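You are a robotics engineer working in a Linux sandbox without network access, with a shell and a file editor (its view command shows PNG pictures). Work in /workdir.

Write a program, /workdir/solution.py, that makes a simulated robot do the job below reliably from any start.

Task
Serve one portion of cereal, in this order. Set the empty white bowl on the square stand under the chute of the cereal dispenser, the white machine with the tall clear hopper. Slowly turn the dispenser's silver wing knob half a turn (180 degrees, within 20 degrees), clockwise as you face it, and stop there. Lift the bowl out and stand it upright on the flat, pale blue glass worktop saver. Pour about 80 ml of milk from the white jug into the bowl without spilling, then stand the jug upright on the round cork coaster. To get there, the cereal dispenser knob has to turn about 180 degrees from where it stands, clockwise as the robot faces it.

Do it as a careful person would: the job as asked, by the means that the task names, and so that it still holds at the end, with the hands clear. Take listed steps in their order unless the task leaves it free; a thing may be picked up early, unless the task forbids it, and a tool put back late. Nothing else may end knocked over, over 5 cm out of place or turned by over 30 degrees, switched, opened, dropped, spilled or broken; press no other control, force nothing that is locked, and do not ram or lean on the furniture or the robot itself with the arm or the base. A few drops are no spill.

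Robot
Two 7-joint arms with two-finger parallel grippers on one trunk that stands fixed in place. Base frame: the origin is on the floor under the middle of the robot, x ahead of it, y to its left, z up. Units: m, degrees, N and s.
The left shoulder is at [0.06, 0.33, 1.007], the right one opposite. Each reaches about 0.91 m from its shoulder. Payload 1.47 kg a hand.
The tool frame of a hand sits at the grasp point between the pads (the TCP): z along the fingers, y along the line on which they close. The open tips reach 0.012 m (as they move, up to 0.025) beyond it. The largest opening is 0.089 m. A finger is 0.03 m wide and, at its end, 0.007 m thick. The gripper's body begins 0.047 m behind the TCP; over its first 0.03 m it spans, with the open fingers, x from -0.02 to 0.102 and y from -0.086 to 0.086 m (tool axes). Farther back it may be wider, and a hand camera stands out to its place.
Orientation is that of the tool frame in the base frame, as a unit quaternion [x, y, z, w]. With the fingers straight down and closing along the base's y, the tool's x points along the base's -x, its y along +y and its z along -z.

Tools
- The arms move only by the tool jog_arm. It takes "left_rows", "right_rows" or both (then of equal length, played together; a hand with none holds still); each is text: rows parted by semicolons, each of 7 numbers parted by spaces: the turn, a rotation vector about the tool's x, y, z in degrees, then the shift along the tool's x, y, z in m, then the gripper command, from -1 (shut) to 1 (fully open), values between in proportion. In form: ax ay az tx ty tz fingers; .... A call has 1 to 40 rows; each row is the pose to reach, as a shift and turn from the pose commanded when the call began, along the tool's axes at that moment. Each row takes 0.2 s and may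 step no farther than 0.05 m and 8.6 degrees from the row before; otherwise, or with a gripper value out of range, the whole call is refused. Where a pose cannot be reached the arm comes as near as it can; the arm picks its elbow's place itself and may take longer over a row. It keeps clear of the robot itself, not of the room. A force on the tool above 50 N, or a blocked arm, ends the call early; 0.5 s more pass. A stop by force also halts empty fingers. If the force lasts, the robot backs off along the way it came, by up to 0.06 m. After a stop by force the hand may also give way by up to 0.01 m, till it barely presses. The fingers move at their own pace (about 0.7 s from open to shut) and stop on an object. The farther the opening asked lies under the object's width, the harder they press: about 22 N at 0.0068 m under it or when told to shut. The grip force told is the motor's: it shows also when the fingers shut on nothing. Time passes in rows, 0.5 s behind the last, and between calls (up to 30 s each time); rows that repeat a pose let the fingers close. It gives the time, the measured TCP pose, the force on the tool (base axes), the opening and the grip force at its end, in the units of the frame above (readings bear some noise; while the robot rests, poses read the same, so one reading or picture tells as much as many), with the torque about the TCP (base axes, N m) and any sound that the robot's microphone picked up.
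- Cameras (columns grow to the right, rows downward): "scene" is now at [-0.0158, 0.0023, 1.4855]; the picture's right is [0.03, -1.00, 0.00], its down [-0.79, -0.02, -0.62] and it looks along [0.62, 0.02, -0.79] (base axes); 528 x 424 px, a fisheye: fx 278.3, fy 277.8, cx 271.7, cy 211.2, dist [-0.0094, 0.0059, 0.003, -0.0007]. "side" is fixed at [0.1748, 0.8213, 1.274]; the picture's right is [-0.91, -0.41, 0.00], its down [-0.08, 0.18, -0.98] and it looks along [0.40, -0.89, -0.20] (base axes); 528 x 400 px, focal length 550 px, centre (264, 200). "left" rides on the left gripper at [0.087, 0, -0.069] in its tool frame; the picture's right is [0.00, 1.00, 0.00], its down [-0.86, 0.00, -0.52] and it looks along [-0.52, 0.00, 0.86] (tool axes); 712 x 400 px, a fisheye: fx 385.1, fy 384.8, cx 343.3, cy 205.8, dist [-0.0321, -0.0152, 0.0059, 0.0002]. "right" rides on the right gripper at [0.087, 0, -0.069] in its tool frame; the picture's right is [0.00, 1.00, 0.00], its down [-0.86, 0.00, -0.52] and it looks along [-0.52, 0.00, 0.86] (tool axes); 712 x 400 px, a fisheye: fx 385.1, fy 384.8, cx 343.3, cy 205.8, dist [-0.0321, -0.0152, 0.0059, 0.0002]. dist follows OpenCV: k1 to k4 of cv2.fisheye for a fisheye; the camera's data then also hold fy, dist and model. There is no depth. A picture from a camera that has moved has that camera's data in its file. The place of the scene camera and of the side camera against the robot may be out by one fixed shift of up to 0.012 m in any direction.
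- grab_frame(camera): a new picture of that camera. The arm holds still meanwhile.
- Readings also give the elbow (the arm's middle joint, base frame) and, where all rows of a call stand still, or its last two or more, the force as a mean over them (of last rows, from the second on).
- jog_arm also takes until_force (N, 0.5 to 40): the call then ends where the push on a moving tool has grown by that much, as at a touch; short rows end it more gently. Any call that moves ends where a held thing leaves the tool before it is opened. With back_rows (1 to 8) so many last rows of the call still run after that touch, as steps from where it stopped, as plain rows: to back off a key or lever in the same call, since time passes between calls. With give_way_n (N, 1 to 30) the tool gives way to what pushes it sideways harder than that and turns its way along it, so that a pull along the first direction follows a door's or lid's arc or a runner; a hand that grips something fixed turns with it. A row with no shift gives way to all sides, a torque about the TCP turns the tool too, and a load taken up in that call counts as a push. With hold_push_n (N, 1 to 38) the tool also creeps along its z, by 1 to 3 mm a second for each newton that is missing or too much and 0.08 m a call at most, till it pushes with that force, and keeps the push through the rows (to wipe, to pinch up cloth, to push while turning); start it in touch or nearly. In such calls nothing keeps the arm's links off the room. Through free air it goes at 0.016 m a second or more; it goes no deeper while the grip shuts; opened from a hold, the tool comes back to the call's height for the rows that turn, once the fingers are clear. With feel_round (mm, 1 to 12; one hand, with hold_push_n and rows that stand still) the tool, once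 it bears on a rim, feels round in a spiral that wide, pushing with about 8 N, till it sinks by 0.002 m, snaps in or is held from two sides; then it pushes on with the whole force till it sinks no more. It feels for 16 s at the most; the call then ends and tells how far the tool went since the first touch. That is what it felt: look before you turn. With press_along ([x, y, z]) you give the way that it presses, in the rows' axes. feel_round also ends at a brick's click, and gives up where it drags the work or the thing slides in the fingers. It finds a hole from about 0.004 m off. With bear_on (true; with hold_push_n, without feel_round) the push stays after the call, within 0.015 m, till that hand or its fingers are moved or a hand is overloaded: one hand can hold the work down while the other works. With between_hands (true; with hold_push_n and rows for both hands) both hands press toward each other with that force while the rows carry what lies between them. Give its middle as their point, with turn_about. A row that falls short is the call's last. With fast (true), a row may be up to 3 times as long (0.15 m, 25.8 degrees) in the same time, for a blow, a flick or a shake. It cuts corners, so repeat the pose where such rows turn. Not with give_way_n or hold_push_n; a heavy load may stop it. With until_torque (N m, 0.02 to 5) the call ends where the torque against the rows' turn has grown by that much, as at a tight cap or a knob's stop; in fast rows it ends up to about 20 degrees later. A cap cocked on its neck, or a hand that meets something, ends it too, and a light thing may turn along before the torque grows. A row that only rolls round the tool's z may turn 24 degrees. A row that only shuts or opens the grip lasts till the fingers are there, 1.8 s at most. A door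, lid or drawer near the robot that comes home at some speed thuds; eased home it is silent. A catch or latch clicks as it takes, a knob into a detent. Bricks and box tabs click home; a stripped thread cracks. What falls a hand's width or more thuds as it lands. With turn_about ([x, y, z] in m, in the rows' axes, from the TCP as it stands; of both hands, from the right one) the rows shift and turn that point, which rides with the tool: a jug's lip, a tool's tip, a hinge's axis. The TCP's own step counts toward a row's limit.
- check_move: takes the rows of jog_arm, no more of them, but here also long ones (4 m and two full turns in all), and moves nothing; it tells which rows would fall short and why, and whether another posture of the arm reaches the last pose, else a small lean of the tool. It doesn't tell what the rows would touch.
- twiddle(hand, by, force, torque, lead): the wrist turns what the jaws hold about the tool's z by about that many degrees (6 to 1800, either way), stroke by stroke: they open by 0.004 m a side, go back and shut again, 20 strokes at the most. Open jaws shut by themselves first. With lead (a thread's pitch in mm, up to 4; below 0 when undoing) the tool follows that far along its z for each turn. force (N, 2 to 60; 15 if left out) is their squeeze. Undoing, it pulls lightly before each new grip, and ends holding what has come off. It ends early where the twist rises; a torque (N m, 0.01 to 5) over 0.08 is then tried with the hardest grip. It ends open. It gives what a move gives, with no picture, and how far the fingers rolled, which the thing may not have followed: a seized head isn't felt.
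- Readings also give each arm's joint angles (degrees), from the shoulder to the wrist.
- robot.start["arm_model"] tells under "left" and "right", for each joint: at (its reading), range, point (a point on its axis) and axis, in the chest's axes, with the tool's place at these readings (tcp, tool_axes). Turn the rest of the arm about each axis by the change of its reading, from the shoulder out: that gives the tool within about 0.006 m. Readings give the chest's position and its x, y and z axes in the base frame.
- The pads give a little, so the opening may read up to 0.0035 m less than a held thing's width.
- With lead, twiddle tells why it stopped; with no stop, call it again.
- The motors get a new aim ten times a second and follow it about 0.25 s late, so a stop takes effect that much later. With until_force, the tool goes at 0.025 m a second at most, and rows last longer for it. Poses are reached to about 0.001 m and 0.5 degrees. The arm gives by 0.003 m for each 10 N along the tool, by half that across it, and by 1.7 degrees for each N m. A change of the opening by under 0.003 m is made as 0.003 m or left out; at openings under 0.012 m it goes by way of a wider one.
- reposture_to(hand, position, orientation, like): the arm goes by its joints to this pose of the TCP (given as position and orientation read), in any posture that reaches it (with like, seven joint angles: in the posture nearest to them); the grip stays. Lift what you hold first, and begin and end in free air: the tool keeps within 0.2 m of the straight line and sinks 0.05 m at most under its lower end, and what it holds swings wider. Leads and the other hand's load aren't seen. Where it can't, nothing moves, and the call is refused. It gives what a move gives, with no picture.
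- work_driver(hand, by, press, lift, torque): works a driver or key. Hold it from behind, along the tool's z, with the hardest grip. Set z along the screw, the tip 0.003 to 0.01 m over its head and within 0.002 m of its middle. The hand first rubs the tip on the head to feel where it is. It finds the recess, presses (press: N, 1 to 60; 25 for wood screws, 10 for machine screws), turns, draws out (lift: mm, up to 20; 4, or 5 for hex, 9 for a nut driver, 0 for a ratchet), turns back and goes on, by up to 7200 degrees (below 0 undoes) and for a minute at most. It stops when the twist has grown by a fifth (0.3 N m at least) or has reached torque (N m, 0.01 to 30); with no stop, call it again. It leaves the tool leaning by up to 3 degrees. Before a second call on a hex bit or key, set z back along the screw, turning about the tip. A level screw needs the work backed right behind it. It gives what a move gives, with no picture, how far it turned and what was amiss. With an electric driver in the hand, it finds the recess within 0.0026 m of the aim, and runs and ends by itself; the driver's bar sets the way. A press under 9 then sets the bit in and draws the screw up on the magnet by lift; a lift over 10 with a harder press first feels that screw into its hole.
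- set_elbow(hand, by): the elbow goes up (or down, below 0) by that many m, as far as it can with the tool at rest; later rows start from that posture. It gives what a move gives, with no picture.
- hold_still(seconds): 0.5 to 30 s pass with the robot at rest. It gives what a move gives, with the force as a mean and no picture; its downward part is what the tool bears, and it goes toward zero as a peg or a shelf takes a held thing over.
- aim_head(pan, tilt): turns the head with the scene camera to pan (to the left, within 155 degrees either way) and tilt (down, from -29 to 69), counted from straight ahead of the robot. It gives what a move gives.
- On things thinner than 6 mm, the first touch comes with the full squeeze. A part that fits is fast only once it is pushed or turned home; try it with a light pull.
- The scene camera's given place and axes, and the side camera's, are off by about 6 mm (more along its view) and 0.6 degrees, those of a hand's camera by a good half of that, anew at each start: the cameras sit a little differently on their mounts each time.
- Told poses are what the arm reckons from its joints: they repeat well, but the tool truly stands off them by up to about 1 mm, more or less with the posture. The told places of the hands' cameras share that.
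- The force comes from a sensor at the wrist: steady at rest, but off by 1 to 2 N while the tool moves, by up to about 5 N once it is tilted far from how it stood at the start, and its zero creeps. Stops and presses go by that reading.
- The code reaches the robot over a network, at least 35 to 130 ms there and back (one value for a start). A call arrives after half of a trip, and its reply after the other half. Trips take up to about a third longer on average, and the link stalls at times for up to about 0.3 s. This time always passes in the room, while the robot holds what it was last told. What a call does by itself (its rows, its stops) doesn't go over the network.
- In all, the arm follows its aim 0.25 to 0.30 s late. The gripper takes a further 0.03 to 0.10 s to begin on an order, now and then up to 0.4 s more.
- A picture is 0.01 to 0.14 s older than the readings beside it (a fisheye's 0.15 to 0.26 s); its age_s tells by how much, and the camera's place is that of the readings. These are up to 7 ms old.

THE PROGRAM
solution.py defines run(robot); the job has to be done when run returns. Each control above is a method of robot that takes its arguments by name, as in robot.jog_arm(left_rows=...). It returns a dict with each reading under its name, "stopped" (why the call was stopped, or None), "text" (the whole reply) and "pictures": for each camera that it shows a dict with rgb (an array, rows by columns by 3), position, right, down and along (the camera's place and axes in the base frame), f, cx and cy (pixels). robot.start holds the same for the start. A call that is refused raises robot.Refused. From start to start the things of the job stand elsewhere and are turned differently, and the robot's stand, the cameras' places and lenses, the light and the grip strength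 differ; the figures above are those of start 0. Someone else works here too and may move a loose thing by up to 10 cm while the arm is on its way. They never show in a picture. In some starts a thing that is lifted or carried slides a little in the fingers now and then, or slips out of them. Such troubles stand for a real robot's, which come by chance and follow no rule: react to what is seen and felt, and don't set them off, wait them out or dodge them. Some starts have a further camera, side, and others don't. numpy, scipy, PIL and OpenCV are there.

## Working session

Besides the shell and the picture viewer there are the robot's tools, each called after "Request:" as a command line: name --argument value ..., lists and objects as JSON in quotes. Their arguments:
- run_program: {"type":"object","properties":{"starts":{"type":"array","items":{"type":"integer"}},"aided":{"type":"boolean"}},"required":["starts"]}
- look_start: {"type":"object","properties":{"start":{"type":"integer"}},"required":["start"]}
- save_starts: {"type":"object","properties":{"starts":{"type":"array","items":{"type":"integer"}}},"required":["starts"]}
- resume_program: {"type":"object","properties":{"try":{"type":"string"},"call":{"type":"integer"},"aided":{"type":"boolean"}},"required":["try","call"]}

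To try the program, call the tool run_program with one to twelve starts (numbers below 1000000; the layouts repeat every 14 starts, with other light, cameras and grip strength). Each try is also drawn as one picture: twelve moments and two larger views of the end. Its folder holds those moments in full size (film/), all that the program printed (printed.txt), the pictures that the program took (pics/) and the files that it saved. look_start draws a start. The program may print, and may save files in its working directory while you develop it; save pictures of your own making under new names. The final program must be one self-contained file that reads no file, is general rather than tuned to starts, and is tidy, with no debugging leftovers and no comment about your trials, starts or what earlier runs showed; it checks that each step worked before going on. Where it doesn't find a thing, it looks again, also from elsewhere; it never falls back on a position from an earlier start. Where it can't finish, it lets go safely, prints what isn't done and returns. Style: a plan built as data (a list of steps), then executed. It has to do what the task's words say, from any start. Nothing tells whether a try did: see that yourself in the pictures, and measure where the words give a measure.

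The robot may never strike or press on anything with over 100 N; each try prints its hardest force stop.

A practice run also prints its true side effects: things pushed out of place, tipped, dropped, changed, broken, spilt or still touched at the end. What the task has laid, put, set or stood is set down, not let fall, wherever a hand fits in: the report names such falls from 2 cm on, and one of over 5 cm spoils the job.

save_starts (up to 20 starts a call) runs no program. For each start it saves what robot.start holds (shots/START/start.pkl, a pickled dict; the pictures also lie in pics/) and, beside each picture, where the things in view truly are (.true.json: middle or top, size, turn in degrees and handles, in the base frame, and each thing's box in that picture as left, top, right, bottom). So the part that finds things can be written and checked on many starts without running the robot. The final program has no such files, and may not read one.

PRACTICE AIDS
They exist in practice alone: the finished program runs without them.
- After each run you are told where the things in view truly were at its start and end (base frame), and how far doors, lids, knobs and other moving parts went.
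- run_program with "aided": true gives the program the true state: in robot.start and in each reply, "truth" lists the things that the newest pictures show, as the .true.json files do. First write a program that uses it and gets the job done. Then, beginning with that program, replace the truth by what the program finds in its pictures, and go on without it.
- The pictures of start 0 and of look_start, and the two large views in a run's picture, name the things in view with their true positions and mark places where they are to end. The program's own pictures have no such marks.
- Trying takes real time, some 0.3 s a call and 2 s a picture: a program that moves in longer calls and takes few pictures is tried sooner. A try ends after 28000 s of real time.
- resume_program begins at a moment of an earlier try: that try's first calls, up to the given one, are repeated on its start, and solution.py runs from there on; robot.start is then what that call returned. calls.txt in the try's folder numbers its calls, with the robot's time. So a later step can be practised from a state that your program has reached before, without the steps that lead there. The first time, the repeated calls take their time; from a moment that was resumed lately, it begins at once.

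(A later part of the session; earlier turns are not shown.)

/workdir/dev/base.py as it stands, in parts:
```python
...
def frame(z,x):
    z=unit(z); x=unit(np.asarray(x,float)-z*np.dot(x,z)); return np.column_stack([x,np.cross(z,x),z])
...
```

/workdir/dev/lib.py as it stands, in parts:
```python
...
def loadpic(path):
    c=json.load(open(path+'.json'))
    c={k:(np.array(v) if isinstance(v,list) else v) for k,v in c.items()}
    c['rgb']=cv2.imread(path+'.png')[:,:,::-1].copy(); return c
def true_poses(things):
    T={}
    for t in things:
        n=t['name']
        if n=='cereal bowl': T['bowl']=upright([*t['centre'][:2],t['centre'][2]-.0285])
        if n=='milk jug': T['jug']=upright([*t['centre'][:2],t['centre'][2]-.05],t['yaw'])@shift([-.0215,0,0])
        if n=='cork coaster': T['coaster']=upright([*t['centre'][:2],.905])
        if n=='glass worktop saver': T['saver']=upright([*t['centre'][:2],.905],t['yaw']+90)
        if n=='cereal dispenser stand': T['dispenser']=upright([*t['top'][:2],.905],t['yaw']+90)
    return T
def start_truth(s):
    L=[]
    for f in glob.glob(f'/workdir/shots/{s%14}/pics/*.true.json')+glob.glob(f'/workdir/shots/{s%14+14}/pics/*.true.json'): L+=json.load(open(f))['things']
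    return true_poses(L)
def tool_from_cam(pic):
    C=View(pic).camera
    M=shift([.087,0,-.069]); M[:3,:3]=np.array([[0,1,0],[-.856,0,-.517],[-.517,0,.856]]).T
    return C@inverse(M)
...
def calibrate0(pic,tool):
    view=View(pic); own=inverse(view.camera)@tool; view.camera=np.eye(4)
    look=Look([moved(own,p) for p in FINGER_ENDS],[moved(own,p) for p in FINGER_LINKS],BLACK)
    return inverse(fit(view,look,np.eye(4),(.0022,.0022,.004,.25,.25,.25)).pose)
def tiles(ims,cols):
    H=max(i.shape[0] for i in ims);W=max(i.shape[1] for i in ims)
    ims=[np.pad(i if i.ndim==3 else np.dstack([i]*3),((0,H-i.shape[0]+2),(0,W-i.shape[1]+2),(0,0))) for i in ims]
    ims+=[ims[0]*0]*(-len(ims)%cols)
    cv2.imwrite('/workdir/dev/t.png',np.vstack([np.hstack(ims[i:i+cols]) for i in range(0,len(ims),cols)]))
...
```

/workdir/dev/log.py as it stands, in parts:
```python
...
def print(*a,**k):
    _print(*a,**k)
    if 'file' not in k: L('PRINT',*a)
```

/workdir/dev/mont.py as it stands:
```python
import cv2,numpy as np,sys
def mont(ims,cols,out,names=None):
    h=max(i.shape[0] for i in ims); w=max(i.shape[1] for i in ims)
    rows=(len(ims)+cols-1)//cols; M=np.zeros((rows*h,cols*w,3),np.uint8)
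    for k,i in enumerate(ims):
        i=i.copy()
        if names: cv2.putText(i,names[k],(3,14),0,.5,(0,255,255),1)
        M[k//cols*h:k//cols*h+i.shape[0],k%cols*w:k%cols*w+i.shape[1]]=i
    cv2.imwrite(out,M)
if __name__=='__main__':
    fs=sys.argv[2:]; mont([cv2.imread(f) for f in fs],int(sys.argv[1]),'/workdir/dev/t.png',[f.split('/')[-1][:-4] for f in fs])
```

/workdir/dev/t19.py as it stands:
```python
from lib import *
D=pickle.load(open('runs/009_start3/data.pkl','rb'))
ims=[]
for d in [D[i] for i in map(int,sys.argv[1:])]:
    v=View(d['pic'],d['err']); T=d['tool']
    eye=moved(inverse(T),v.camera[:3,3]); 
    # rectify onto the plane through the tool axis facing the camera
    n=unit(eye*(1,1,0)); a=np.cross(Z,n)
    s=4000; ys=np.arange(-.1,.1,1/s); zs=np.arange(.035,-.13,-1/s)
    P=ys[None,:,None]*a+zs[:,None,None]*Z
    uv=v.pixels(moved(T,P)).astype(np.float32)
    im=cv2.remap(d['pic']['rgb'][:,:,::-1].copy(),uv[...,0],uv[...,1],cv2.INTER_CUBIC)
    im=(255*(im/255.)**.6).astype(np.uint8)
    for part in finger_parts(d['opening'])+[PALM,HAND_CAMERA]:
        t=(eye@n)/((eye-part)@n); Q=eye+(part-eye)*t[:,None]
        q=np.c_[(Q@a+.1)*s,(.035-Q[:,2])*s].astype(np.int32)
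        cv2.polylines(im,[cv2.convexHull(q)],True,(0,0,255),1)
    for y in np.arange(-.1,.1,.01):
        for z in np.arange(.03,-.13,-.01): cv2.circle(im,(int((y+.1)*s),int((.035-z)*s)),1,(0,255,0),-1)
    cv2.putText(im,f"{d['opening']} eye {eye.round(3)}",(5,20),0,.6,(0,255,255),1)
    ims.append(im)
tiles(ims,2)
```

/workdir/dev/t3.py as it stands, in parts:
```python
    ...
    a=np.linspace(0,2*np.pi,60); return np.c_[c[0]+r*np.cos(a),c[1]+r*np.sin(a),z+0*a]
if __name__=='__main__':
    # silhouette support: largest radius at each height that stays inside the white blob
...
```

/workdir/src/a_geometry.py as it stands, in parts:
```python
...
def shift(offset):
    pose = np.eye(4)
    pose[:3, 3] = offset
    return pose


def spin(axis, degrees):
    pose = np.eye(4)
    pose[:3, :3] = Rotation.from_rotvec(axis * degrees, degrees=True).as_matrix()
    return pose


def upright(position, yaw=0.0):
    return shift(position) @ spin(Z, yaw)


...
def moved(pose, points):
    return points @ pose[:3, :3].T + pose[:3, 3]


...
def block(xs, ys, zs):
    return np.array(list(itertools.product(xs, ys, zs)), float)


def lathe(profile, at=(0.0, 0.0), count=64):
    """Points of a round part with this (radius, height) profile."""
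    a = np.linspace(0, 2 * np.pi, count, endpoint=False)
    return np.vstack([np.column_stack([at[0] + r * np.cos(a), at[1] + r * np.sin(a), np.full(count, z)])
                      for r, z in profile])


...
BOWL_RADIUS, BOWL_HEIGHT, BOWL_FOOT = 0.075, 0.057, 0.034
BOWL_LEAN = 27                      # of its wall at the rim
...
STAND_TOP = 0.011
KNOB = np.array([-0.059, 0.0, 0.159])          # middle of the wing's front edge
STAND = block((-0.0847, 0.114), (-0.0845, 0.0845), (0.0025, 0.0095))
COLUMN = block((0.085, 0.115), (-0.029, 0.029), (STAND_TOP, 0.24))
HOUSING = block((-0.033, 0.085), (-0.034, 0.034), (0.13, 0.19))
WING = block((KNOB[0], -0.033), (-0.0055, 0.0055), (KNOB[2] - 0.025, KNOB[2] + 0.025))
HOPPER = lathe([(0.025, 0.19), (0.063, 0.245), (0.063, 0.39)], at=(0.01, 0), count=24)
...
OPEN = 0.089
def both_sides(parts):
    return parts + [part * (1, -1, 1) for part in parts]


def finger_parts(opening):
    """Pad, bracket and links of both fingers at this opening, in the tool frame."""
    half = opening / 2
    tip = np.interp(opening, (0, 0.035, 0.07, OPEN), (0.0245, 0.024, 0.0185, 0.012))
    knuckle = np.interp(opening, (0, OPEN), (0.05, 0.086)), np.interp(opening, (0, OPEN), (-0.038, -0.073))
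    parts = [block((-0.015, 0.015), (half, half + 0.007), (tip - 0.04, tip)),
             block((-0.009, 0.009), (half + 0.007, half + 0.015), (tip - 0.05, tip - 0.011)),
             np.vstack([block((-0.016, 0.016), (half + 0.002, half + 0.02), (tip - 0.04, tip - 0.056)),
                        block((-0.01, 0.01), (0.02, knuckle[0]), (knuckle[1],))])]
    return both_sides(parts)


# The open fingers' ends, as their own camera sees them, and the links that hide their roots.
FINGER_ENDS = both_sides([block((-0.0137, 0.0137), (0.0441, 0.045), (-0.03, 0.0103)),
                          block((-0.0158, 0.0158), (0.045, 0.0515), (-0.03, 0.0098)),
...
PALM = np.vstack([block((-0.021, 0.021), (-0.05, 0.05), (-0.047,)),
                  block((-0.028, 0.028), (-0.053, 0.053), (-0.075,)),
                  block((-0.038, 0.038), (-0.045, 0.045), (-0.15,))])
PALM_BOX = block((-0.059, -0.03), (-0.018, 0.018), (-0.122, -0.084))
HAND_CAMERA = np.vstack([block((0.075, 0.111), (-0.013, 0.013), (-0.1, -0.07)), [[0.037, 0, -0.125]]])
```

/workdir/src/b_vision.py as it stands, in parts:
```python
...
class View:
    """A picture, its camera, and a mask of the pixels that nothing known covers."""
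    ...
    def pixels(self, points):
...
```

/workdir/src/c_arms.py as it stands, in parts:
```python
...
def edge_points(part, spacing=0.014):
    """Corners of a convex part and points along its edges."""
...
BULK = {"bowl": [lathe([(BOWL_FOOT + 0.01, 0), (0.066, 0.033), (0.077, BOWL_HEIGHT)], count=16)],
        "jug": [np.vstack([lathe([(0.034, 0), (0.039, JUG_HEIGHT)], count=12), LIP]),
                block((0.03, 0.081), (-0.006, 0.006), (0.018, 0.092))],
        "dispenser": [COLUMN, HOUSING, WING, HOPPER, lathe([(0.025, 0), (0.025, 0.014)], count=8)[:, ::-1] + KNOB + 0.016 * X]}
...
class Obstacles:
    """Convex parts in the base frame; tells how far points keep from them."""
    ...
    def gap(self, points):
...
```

View /workdir/dev/t.png

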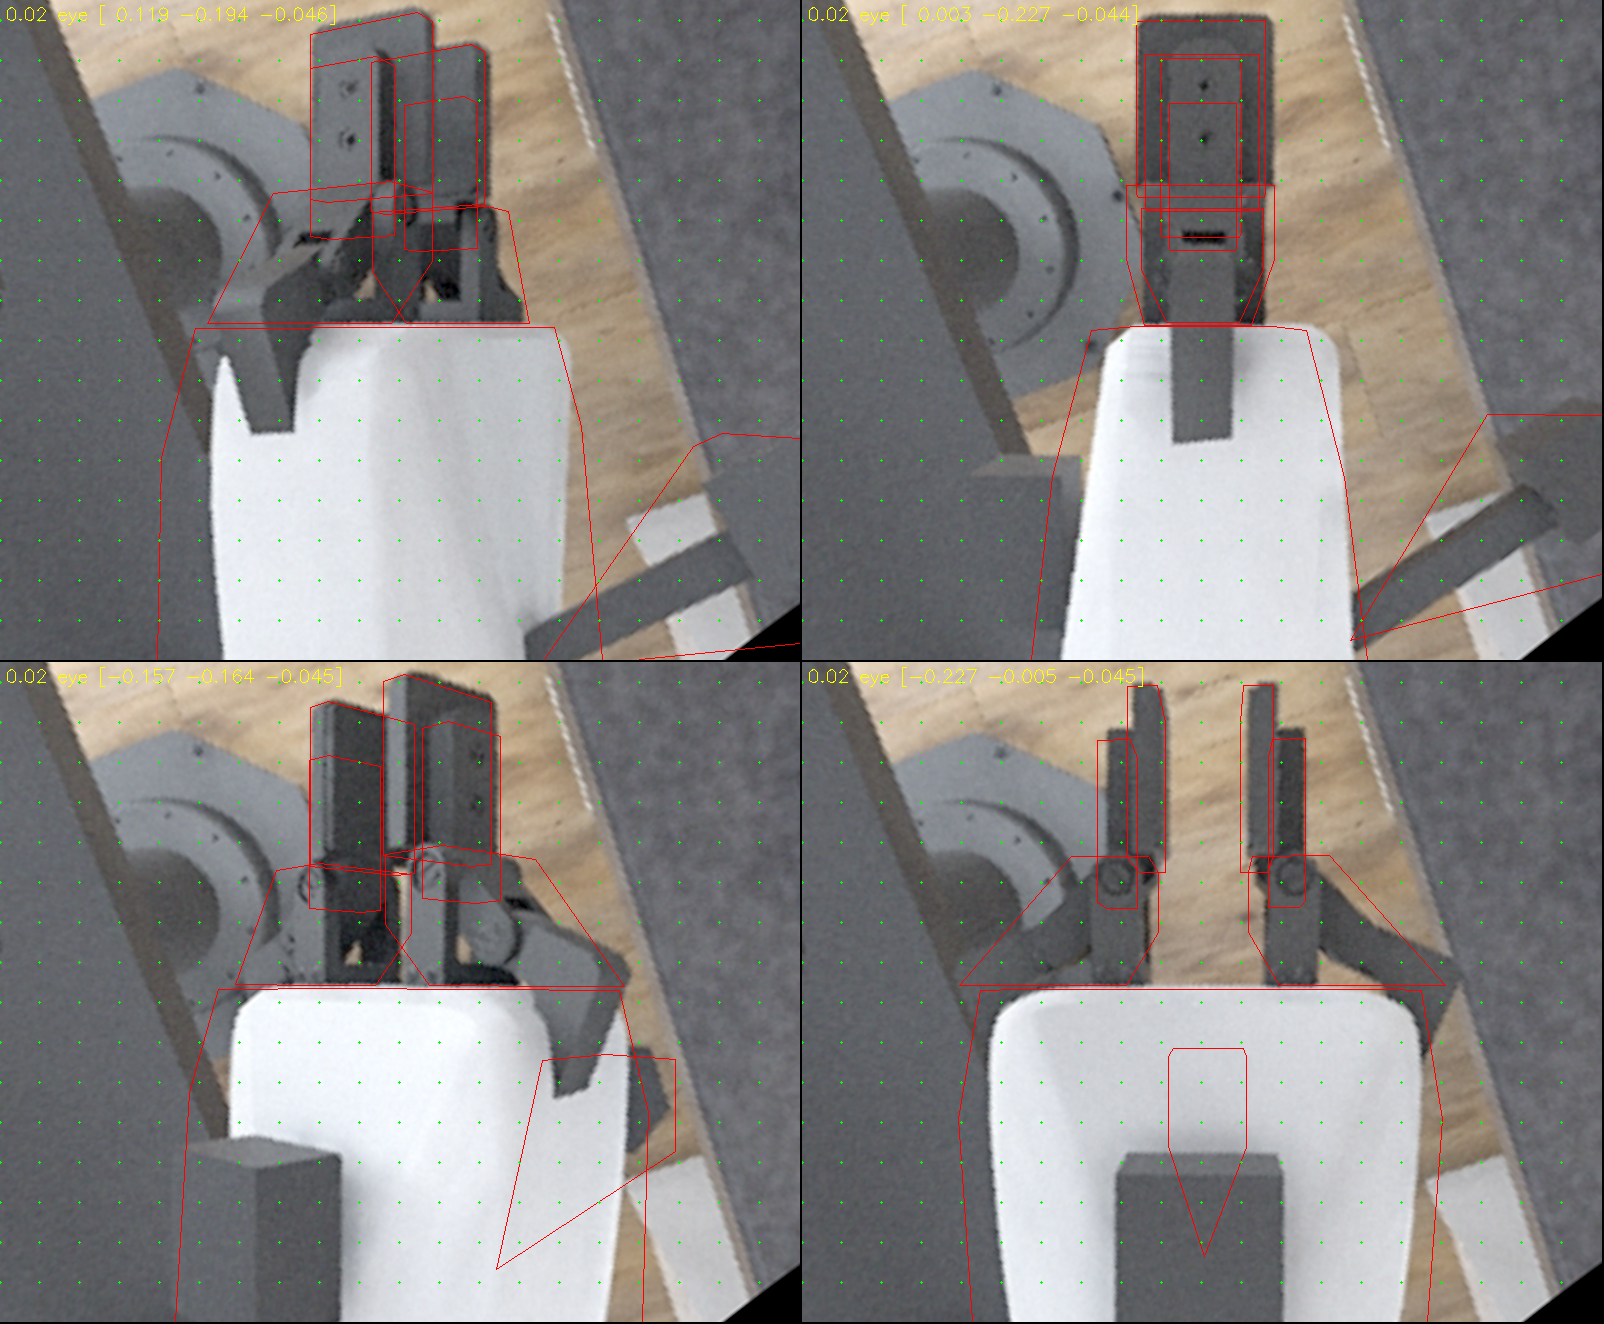

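```bash
cd /workdir && cat > dev/t20.py <<'E'
from lib import *
def ov(path,D,err=np.eye(4),s=2,crop=40):
    p=loadpic(path); v=View(p,err)
    im=cv2.resize(p['rgb'][:,:,::-1],None,fx=s,fy=s,interpolation=cv2.INTER_CUBIC); al=[]
    for part in BULK['dispenser'][:3]+BULK['dispenser'][4:]+[STAND]:
        uv=(v.pixels(moved(D,edge_points(part,.004)))+.5)*s-.5; al.append(uv)
        for a in uv:
            if abs(a).max()<5000: cv2.circle(im,tuple(np.round(a).astype(int).tolist()),1,(0,0,255),-1)
    a=np.vstack(al[1:3]); lo=np.maximum(a.min(0)-crop*s,0); hi=a.max(0)+crop*s
    return im[int(lo[1]):int(hi[1]),int(lo[0]):int(hi[0])][:600,:760]
D=start_truth(0)['dispenser']
import re
def mount(run,side):
    p=loadpic(sorted(glob.glob(f'{run}/pics/*_{side}.png'))[1][:-4]); return calibrate0(p,tool_from_cam(p))
R='runs/008_start0'
ims=[ov('runs/004_start0/pics/000_side',D,s=6,crop=20),ov(R+'/pics/059_left',D,mount(R,'left')),ov(R+'/pics/077_left',D,mount(R,'left')),ov(R+'/pics/127_right',D,mount(R,'right'),s=5,crop=25)]
tiles(ims,2)
E
python3 dev/t20.py
```

```text
(no output)
```

View /workdir/dev/t.png

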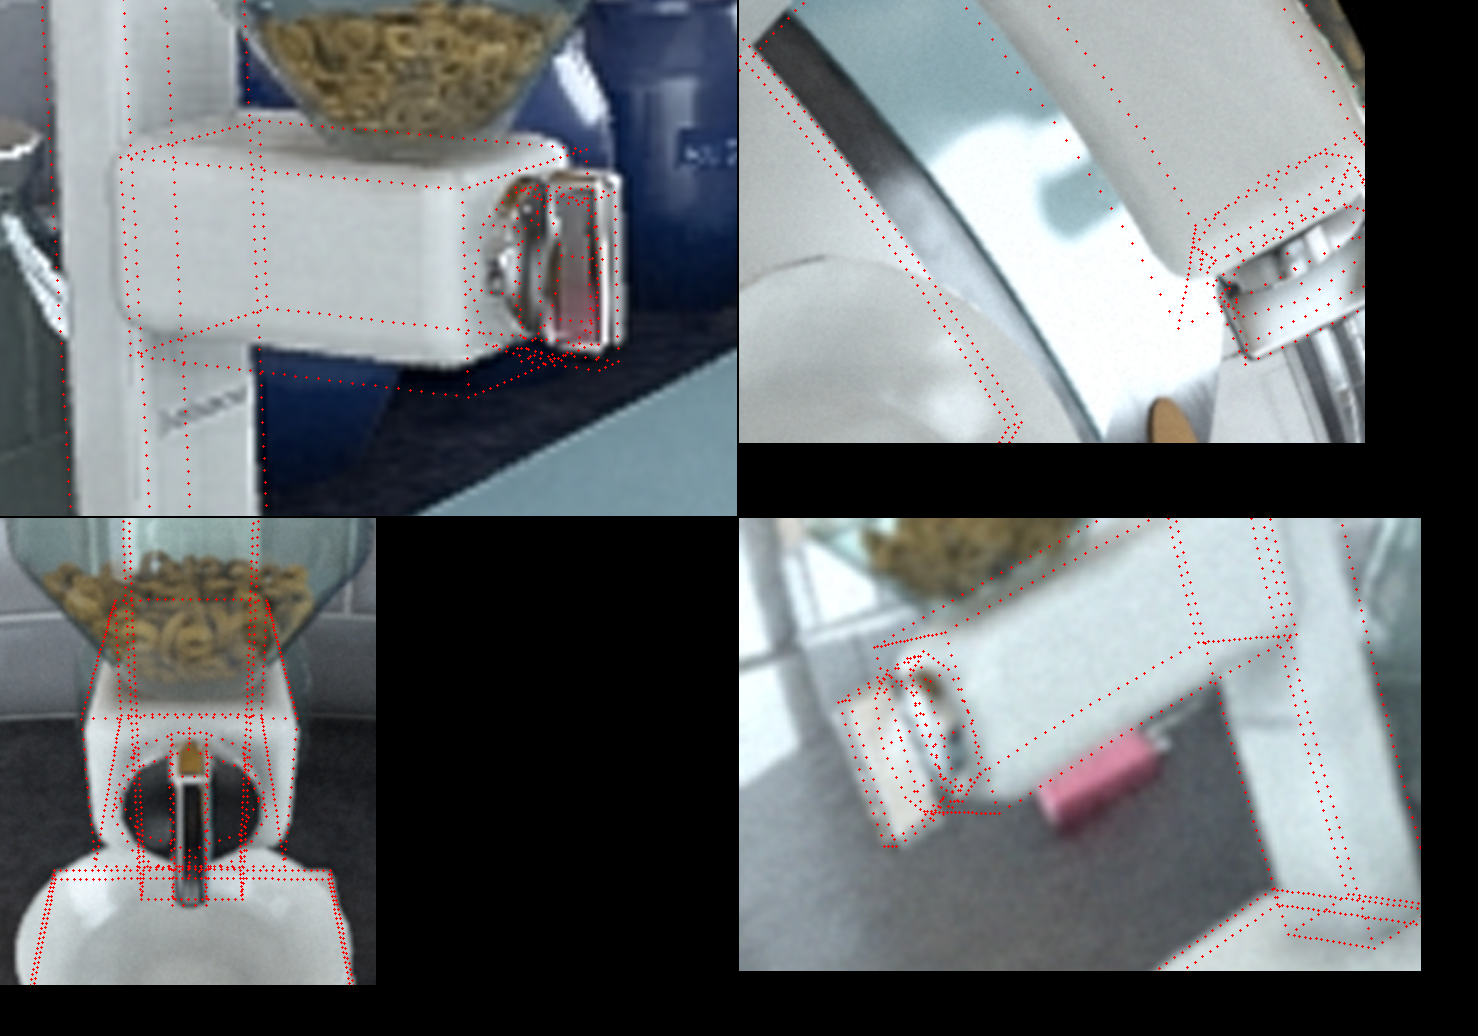

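```bash
cd /workdir && python3 - <<'E'
import re
s=open('src/a_geometry.py').read()
a=s.index('def finger_parts'); b=s.index("# The open fingers' ends")
s=s[:a]+'''def finger_parts(opening):
    """Pad, bracket and links of both fingers at this opening, in the tool frame."""
    half, openings = opening / 2, (0, 0.016, 0.036, 0.07, OPEN)
    tip, out, back = (np.interp(opening, openings, values) for values in (
        (0.0245, 0.025, 0.024, 0.0185, 0.012), (0.052, 0.06, 0.068, 0.081, 0.086), (0.038, 0.0395, 0.043, 0.056, 0.067)))
    knuckle = block((-0.007, 0.007), (out,), (-back, -back - 0.008))
    return both_sides([block((-0.0155, 0.0155), (half, half + 0.007), (tip - 0.04, tip)),
                       block((-0.008, 0.008), (half + 0.007, half + 0.014), (tip - 0.05, tip - 0.009)),
                       block((-0.015, 0.015), (half + 0.002, half + 0.017), (tip - 0.041, tip - 0.07)),
                       np.vstack([block((-0.008, 0.008), (half + 0.017,), (tip - 0.044, tip - 0.062)), knuckle]),
                       np.vstack([block((-0.007, 0.007), (0.045,), (-back - 0.01, -back - 0.03)), knuckle])])


'''+s[b:]
a=s.index('PALM = '); b=s.index("PALM_BOX")
s=s[:a]+'''PALM = np.vstack([block((-0.017, 0.017), (-0.046, 0.046), (-0.047,)), block((0.028,), (-0.03, 0.03), (-0.047,)),
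                  block((-0.019, 0.019), (-0.052, 0.052), (-0.058,)), block((-0.024, 0.034), (-0.032, 0.032), (-0.056,)),
                  block((-0.03, 0.03), (-0.046, 0.046), (-0.15,)), block((-0.038, 0.038), (-0.025, 0.025), (-0.15,))])
'''+s[b:]
s=s.replace("HAND_CAMERA = np.vstack([block((0.075, 0.111), (-0.013, 0.013), (-0.1, -0.07)), [[0.037, 0, -0.125]]])","HAND_CAMERA = np.vstack([block((0.075, 0.111), (-0.013, 0.013), (-0.1, -0.068)), block((0.035,), (-0.01, 0.01), (-0.125,))])")
open('src/a_geometry.py','w').write(s)
E
python3 dev/t19.py 3 7 8 9 6 0
```

```text
(no output)
```

View /workdir/dev/t.png

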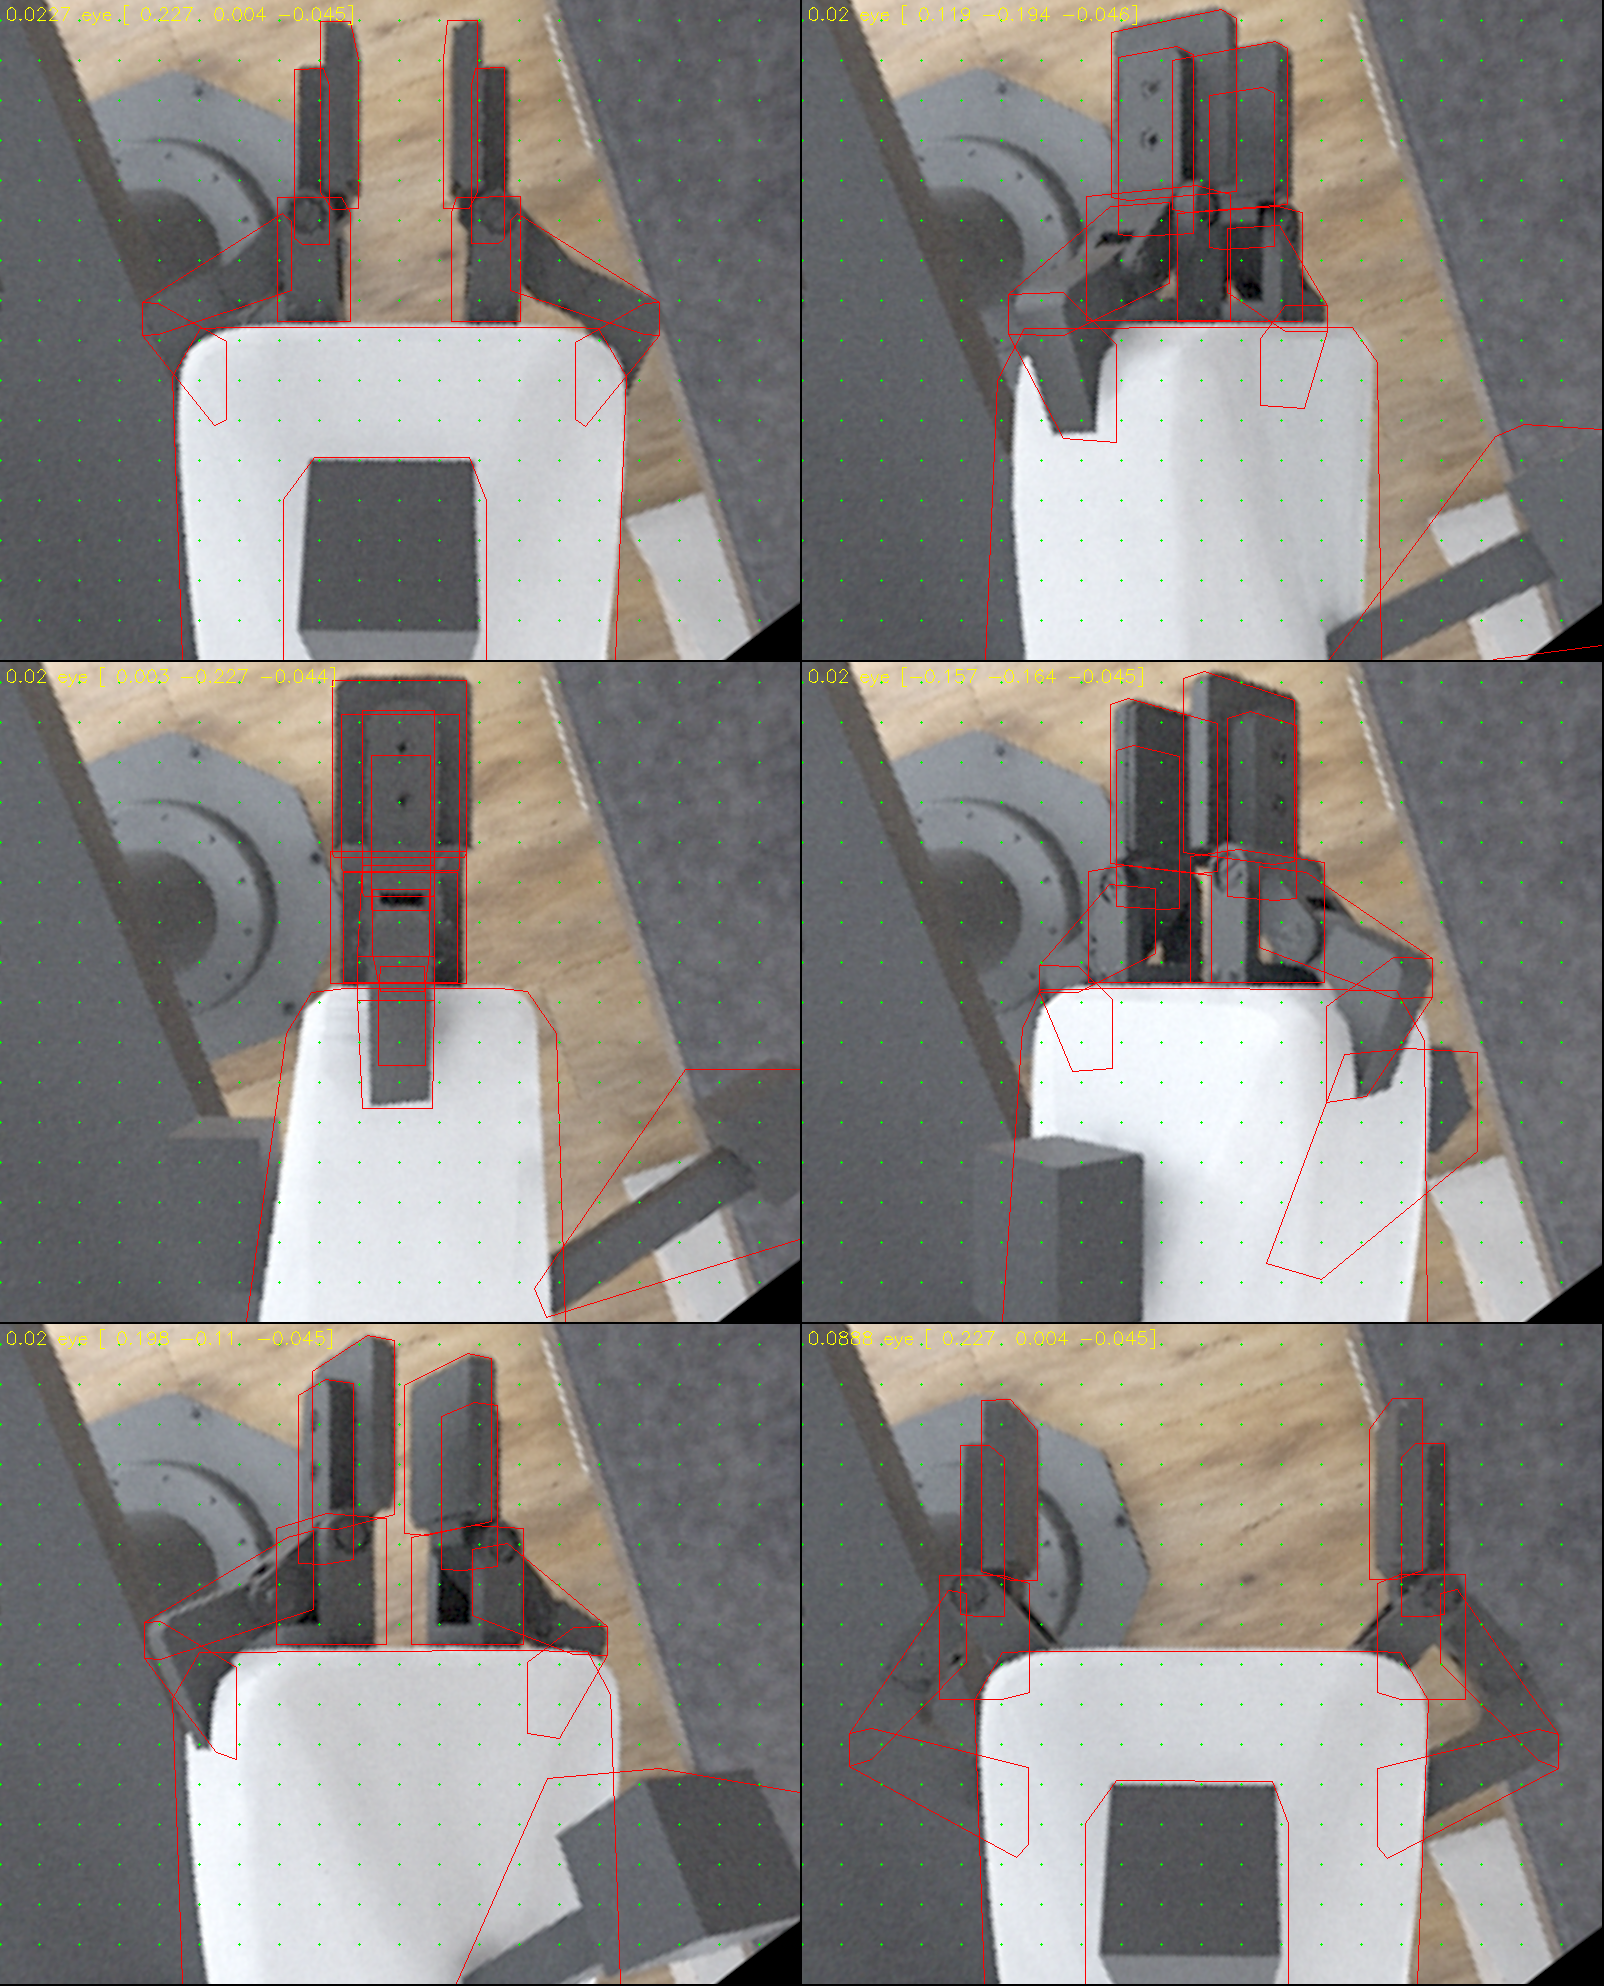

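```bash
cd /workdir && cat > dev/t21.py <<'E'
from lib import *
def boxd(P,B):
    lo,hi=B.min(0),B.max(0); d=np.maximum(lo-P,P-hi); return np.linalg.norm(np.maximum(d,0),axis=-1)+np.minimum(d.max(-1),0)
def discd(P):
    r=np.hypot(P[...,1],P[...,2]-KNOB[2])-.025; x=np.maximum(-.043-P[...,0],P[...,0]+.033); return np.hypot(np.maximum(r,0),np.maximum(x,0))+np.minimum(np.maximum(r,x),0)
@functools.lru_cache
def pts(o): return np.vstack([edge_points(p,.004) for p in finger_parts(o)+[PALM,PALM_BOX,HAND_CAMERA]]+[lathe([(r,z) for z,r in zip(np.linspace(-.16,-.29,8),np.linspace(.046,.05,8))],count=16)]).astype(np.float32)
def G(sweep,side,depth,lean=BOWL_LEAN): return shift((0.0735, 0, BOWL_HEIGHT)) @ spin(Y, lean) @ shift(-depth * Z)@ spin(X, 180 + sweep) @ spin(Z, side)
def clear(T,o,lift):
    P=np.vstack([moved(T@shift(-b*Z),pts(o)) for b in np.arange(0,.061,.0075)]+[moved(shift(lift*Z)@T,pts(.0065))])
    P=P[P[:,2]>.1]
    return min(boxd(P,HOUSING).min(),boxd(P,COLUMN).min(),Obstacles([HOPPER]).gap(P[P[:,2]>.18]).min()),min(boxd(P,WING).min(),discd(P).min())
if __name__=='__main__':
  for off,depth,o in ((-.004,.007,.023),(-.004,.0,.019),(-.012,.0,.019),(-.012,-.005,.019)):
    print('off',off,'depth',depth,'o',o)
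    for sweep in (0,-20,-35,-48,-58):
        side=90 if G(-40,90,0)[2,0]>0 else -90
        row=[]
        for az in range(60,181,10):
            h,w=clear(upright((off,0,STAND_TOP),az)@G(sweep,side,depth),o,.009); row.append(f"{az}:{h*1000:3.0f}/{w*1000:2.0f}")
        print(f"{sweep:4d}",' '.join(row))
E
python3 dev/t21.py
```

```text
off -0.004 depth 0.007 o 0.023
   0 60: -5/44 70: -2/40 80: -0/35 90:  1/29 100: -0/23 110: -2/17 120: -4/11 130: -4/ 6 140: -5/ 0 150: -1/-1 160:  1/-3 170:  3/-5 180:  5/-5
 -20 60:  1/36 70:  1/30 80:  2/24 90:  1/19 100: -1/14 110: -3/ 8 120: -3/ 4 130:  1/ 1 140:  3/-1 150:  5/-4 160:  6/-5 170:  6/-4 180:  5/-3
 -35 60:  6/35 70:  5/29 80:  3/24 90:  1/19 100:  0/13 110:  1/ 9 120:  5/ 5 130:  8/-1 140:  9/-4 150:  9/-3 160:  9/-2 170:  8/-1 180:  5/ 5
 -48 60: 11/35 70:  9/30 80:  6/25 90:  4/20 100:  6/16 110:  9/12 120: 11/ 4 130: 14/ 1 140: 15/ 2 150: 14/ 0 160: 13/ 2 170: 10/ 7 180:  5/14
 -58 60: 14/36 70: 12/32 80: 10/28 90:  9/23 100: 12/19 110: 14/12 120: 17/10 130: 18/ 5 140: 18/ 4 150: 18/ 4 160: 16/ 9 170: 12/15 180:  9/21
off -0.004 depth 0.0 o 0.019
   0 60: -4/46 70: -1/41 80:  1/36 90:  3/30 100:  1/24 110: -1/18 120: -4/12 130: -3/ 7 140: -4/ 1 150: -0/-0 160:  4/-0 170:  6/-5 180:  8/-5
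 -20 60:  2/39 70:  3/33 80:  4/27 90:  2/21 100: -1/16 110: -1/10 120: -3/ 6 130:  0/ 3 140:  4/ 1 150:  7/-4 160:  8/-5 170:  9/-5 180:  7/-0
 -35 60:  6/36 70:  6/31 80:  4/25 90:  2/21 100: -1/15 110:  0/10 120:  4/ 6 130:  7/-0 140: 10/-2 150: 11/-4 160: 11/-2 170:  9/ 1 180:  7/ 5
 -48 60:  9/36 70:  8/31 80:  6/26 90:  3/21 100:  1/16 110:  7/12 120: 11/ 6 130: 13/-0 140: 14/-1 150: 14/ 0 160: 12/ 2 170: 10/ 8 180:  7/13
 -58 60: 13/37 70: 11/32 80:  8/28 90:  5/23 100:  7/18 110: 12/13 120: 15/ 6 130: 17/ 4 140: 18/ 4 150: 17/ 4 160: 15/ 7 170: 12/14 180:  8/19
off -0.012 depth 0.0 o 0.019
   0 60: -4/39 70: -1/35 80:  1/30 90:  3/25 100:  1/20 110: -1/16 120: -1/12 130: -1/ 8 140:  3/ 6 150:  8/ 6 160: 12/ 1 170: 14/-5 180: 16/-5
 -20 60:  2/33 70:  3/28 80:  4/24 90:  2/21 100:  0/16 110: -1/12 120:  4/ 9 130:  8/ 7 140: 12/ 2 150: 15/-1 160: 16/-3 170: 17/-3 180: 14/ 1
 -35 60:  6/33 70:  6/28 80:  4/24 90:  2/21 100:  3/16 110:  8/13 120: 12/ 9 130: 15/ 5 140: 17/ 1 150: 19/-1 160: 18/-2 170: 17/ 4 180: 14/10
 -48 60:  9/33 70:  8/29 80:  6/26 90:  5/21 100:  9/18 110: 14/15 120: 18/ 9 130: 21/ 4 140: 22/ 2 150: 21/ 2 160: 20/ 6 170: 17/12 180: 14/15
 -58 60: 13/34 70: 11/31 80:  8/28 90:  9/24 100: 14/21 110: 19/15 120: 23/11 130: 24/ 7 140: 25/ 7 150: 23/ 8 160: 21/13 170: 18/18 180: 14/20
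off -0.012 depth -0.005 o 0.019
   0 60: -3/40 70:  1/35 80:  4/30 90:  5/25 100:  4/20 110:  1/16 120:  0/12 130:  1/ 8 140:  5/ 6 150: 10/ 6 160: 14/ 1 170: 17/-5 180: 18/-4
 -20 60:  4/34 70:  5/29 80:  6/24 90:  3/21 100:  1/16 110:  1/13 120:  5/ 9 130: 10/ 7 140: 14/ 3 150: 17/-2 160: 18/-3 170: 19/-4 180: 16/ 0
 -35 60:  7/33 70:  8/28 80:  6/24 90:  3/21 100:  3/16 110:  8/12 120: 13/10 130: 17/ 4 140: 19/ 0 150: 20/-2 160: 21/-1 170: 18/ 2 180: 14/ 9
 -48 60: 10/33 70:  8/28 80:  6/25 90:  5/21 100: 10/17 110: 15/15 120: 19/ 9 130: 21/ 4 140: 23/ 2 150: 23/ 0 160: 21/ 3 170: 18/ 9 180: 14/14
 -58 60: 12/33 70: 10/30 80:  8/27 90:  9/23 100: 13/19 110: 19/16 120: 23/ 9 130: 24/ 6 140: 25/ 4 150: 24/ 4 160: 22/ 9 170: 18/15 180: 14/18
```

```bash
cd /workdir && cat > dev/t22.py <<'E'
from t21 import *
for off,depth,o in ((0,.007,.022),(0,.003,.02),(-.004,.003,.02),(0,.011,.022)):
    print('off',off,'depth',depth,'o',o)
    for sweep in (-35,-42,-48,-55):
        side=90 if G(-40,90,0)[2,0]>0 else -90
        row=[]
        for az in range(20,81,10):
            T=upright((off,0,STAND_TOP),az)@G(sweep,side,depth)
            h,w=clear(T,o,.009); row.append(f"{az}:{h*1000:3.0f}/{w*1000:2.0f}")
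        print(f"{sweep:4d}",' '.join(row))
E
python3 dev/t22.py
```

```text
off 0 depth 0.007 o 0.022
 -35 20:-11/59 30: -5/54 40:  3/49 50:  6/43 60:  6/37 70:  5/31 80:  4/25
 -42 20: -8/59 30:  0/54 40:  7/49 50:  8/43 60:  9/37 70:  7/31 80:  5/25
 -48 20: -4/59 30:  8/54 40: 10/49 50: 11/43 60: 11/37 70:  9/31 80:  6/26
 -55 20:  4/59 30: 12/54 40: 13/49 50: 13/43 60: 13/37 70: 12/32 80:  8/27
off 0 depth 0.003 o 0.02
 -35 20: -9/60 30: -3/55 40:  3/50 50:  5/44 60:  6/38 70:  5/31 80:  4/26
 -42 20: -7/60 30:  1/55 40:  6/49 50:  8/44 60:  8/38 70:  7/32 80:  5/26
 -48 20: -3/60 30:  6/55 40:  9/49 50: 10/44 60: 10/38 70:  9/31 80:  6/26
 -55 20:  4/60 30: 10/55 40: 12/49 50: 12/44 60: 12/38 70: 11/32 80:  7/27
off -0.004 depth 0.003 o 0.02
 -35 20:-12/56 30: -5/52 40:  3/47 50:  5/41 60:  6/36 70:  5/30 80:  4/25
 -42 20: -9/56 30: -1/52 40:  6/47 50:  8/41 60:  8/36 70:  7/30 80:  5/25
 -48 20: -5/56 30:  6/52 40:  9/47 50: 10/41 60: 10/36 70:  9/30 80:  6/26
 -55 20:  4/56 30: 10/52 40: 12/47 50: 12/41 60: 12/36 70: 11/31 80:  8/27
off 0 depth 0.011 o 0.022
 -35 20:-12/58 30: -6/54 40:  4/49 50:  7/43 60:  7/37 70:  6/31 80:  4/25
 -42 20: -9/58 30: -1/54 40:  9/49 50: 10/43 60: 10/37 70:  8/31 80:  5/25
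 -48 20: -5/58 30:  8/54 40: 12/49 50: 12/43 60: 12/37 70: 10/31 80:  7/26
 -55 20:  3/59 30: 14/54 40: 15/49 50: 15/43 60: 15/38 70: 13/33 80: 10/28
```

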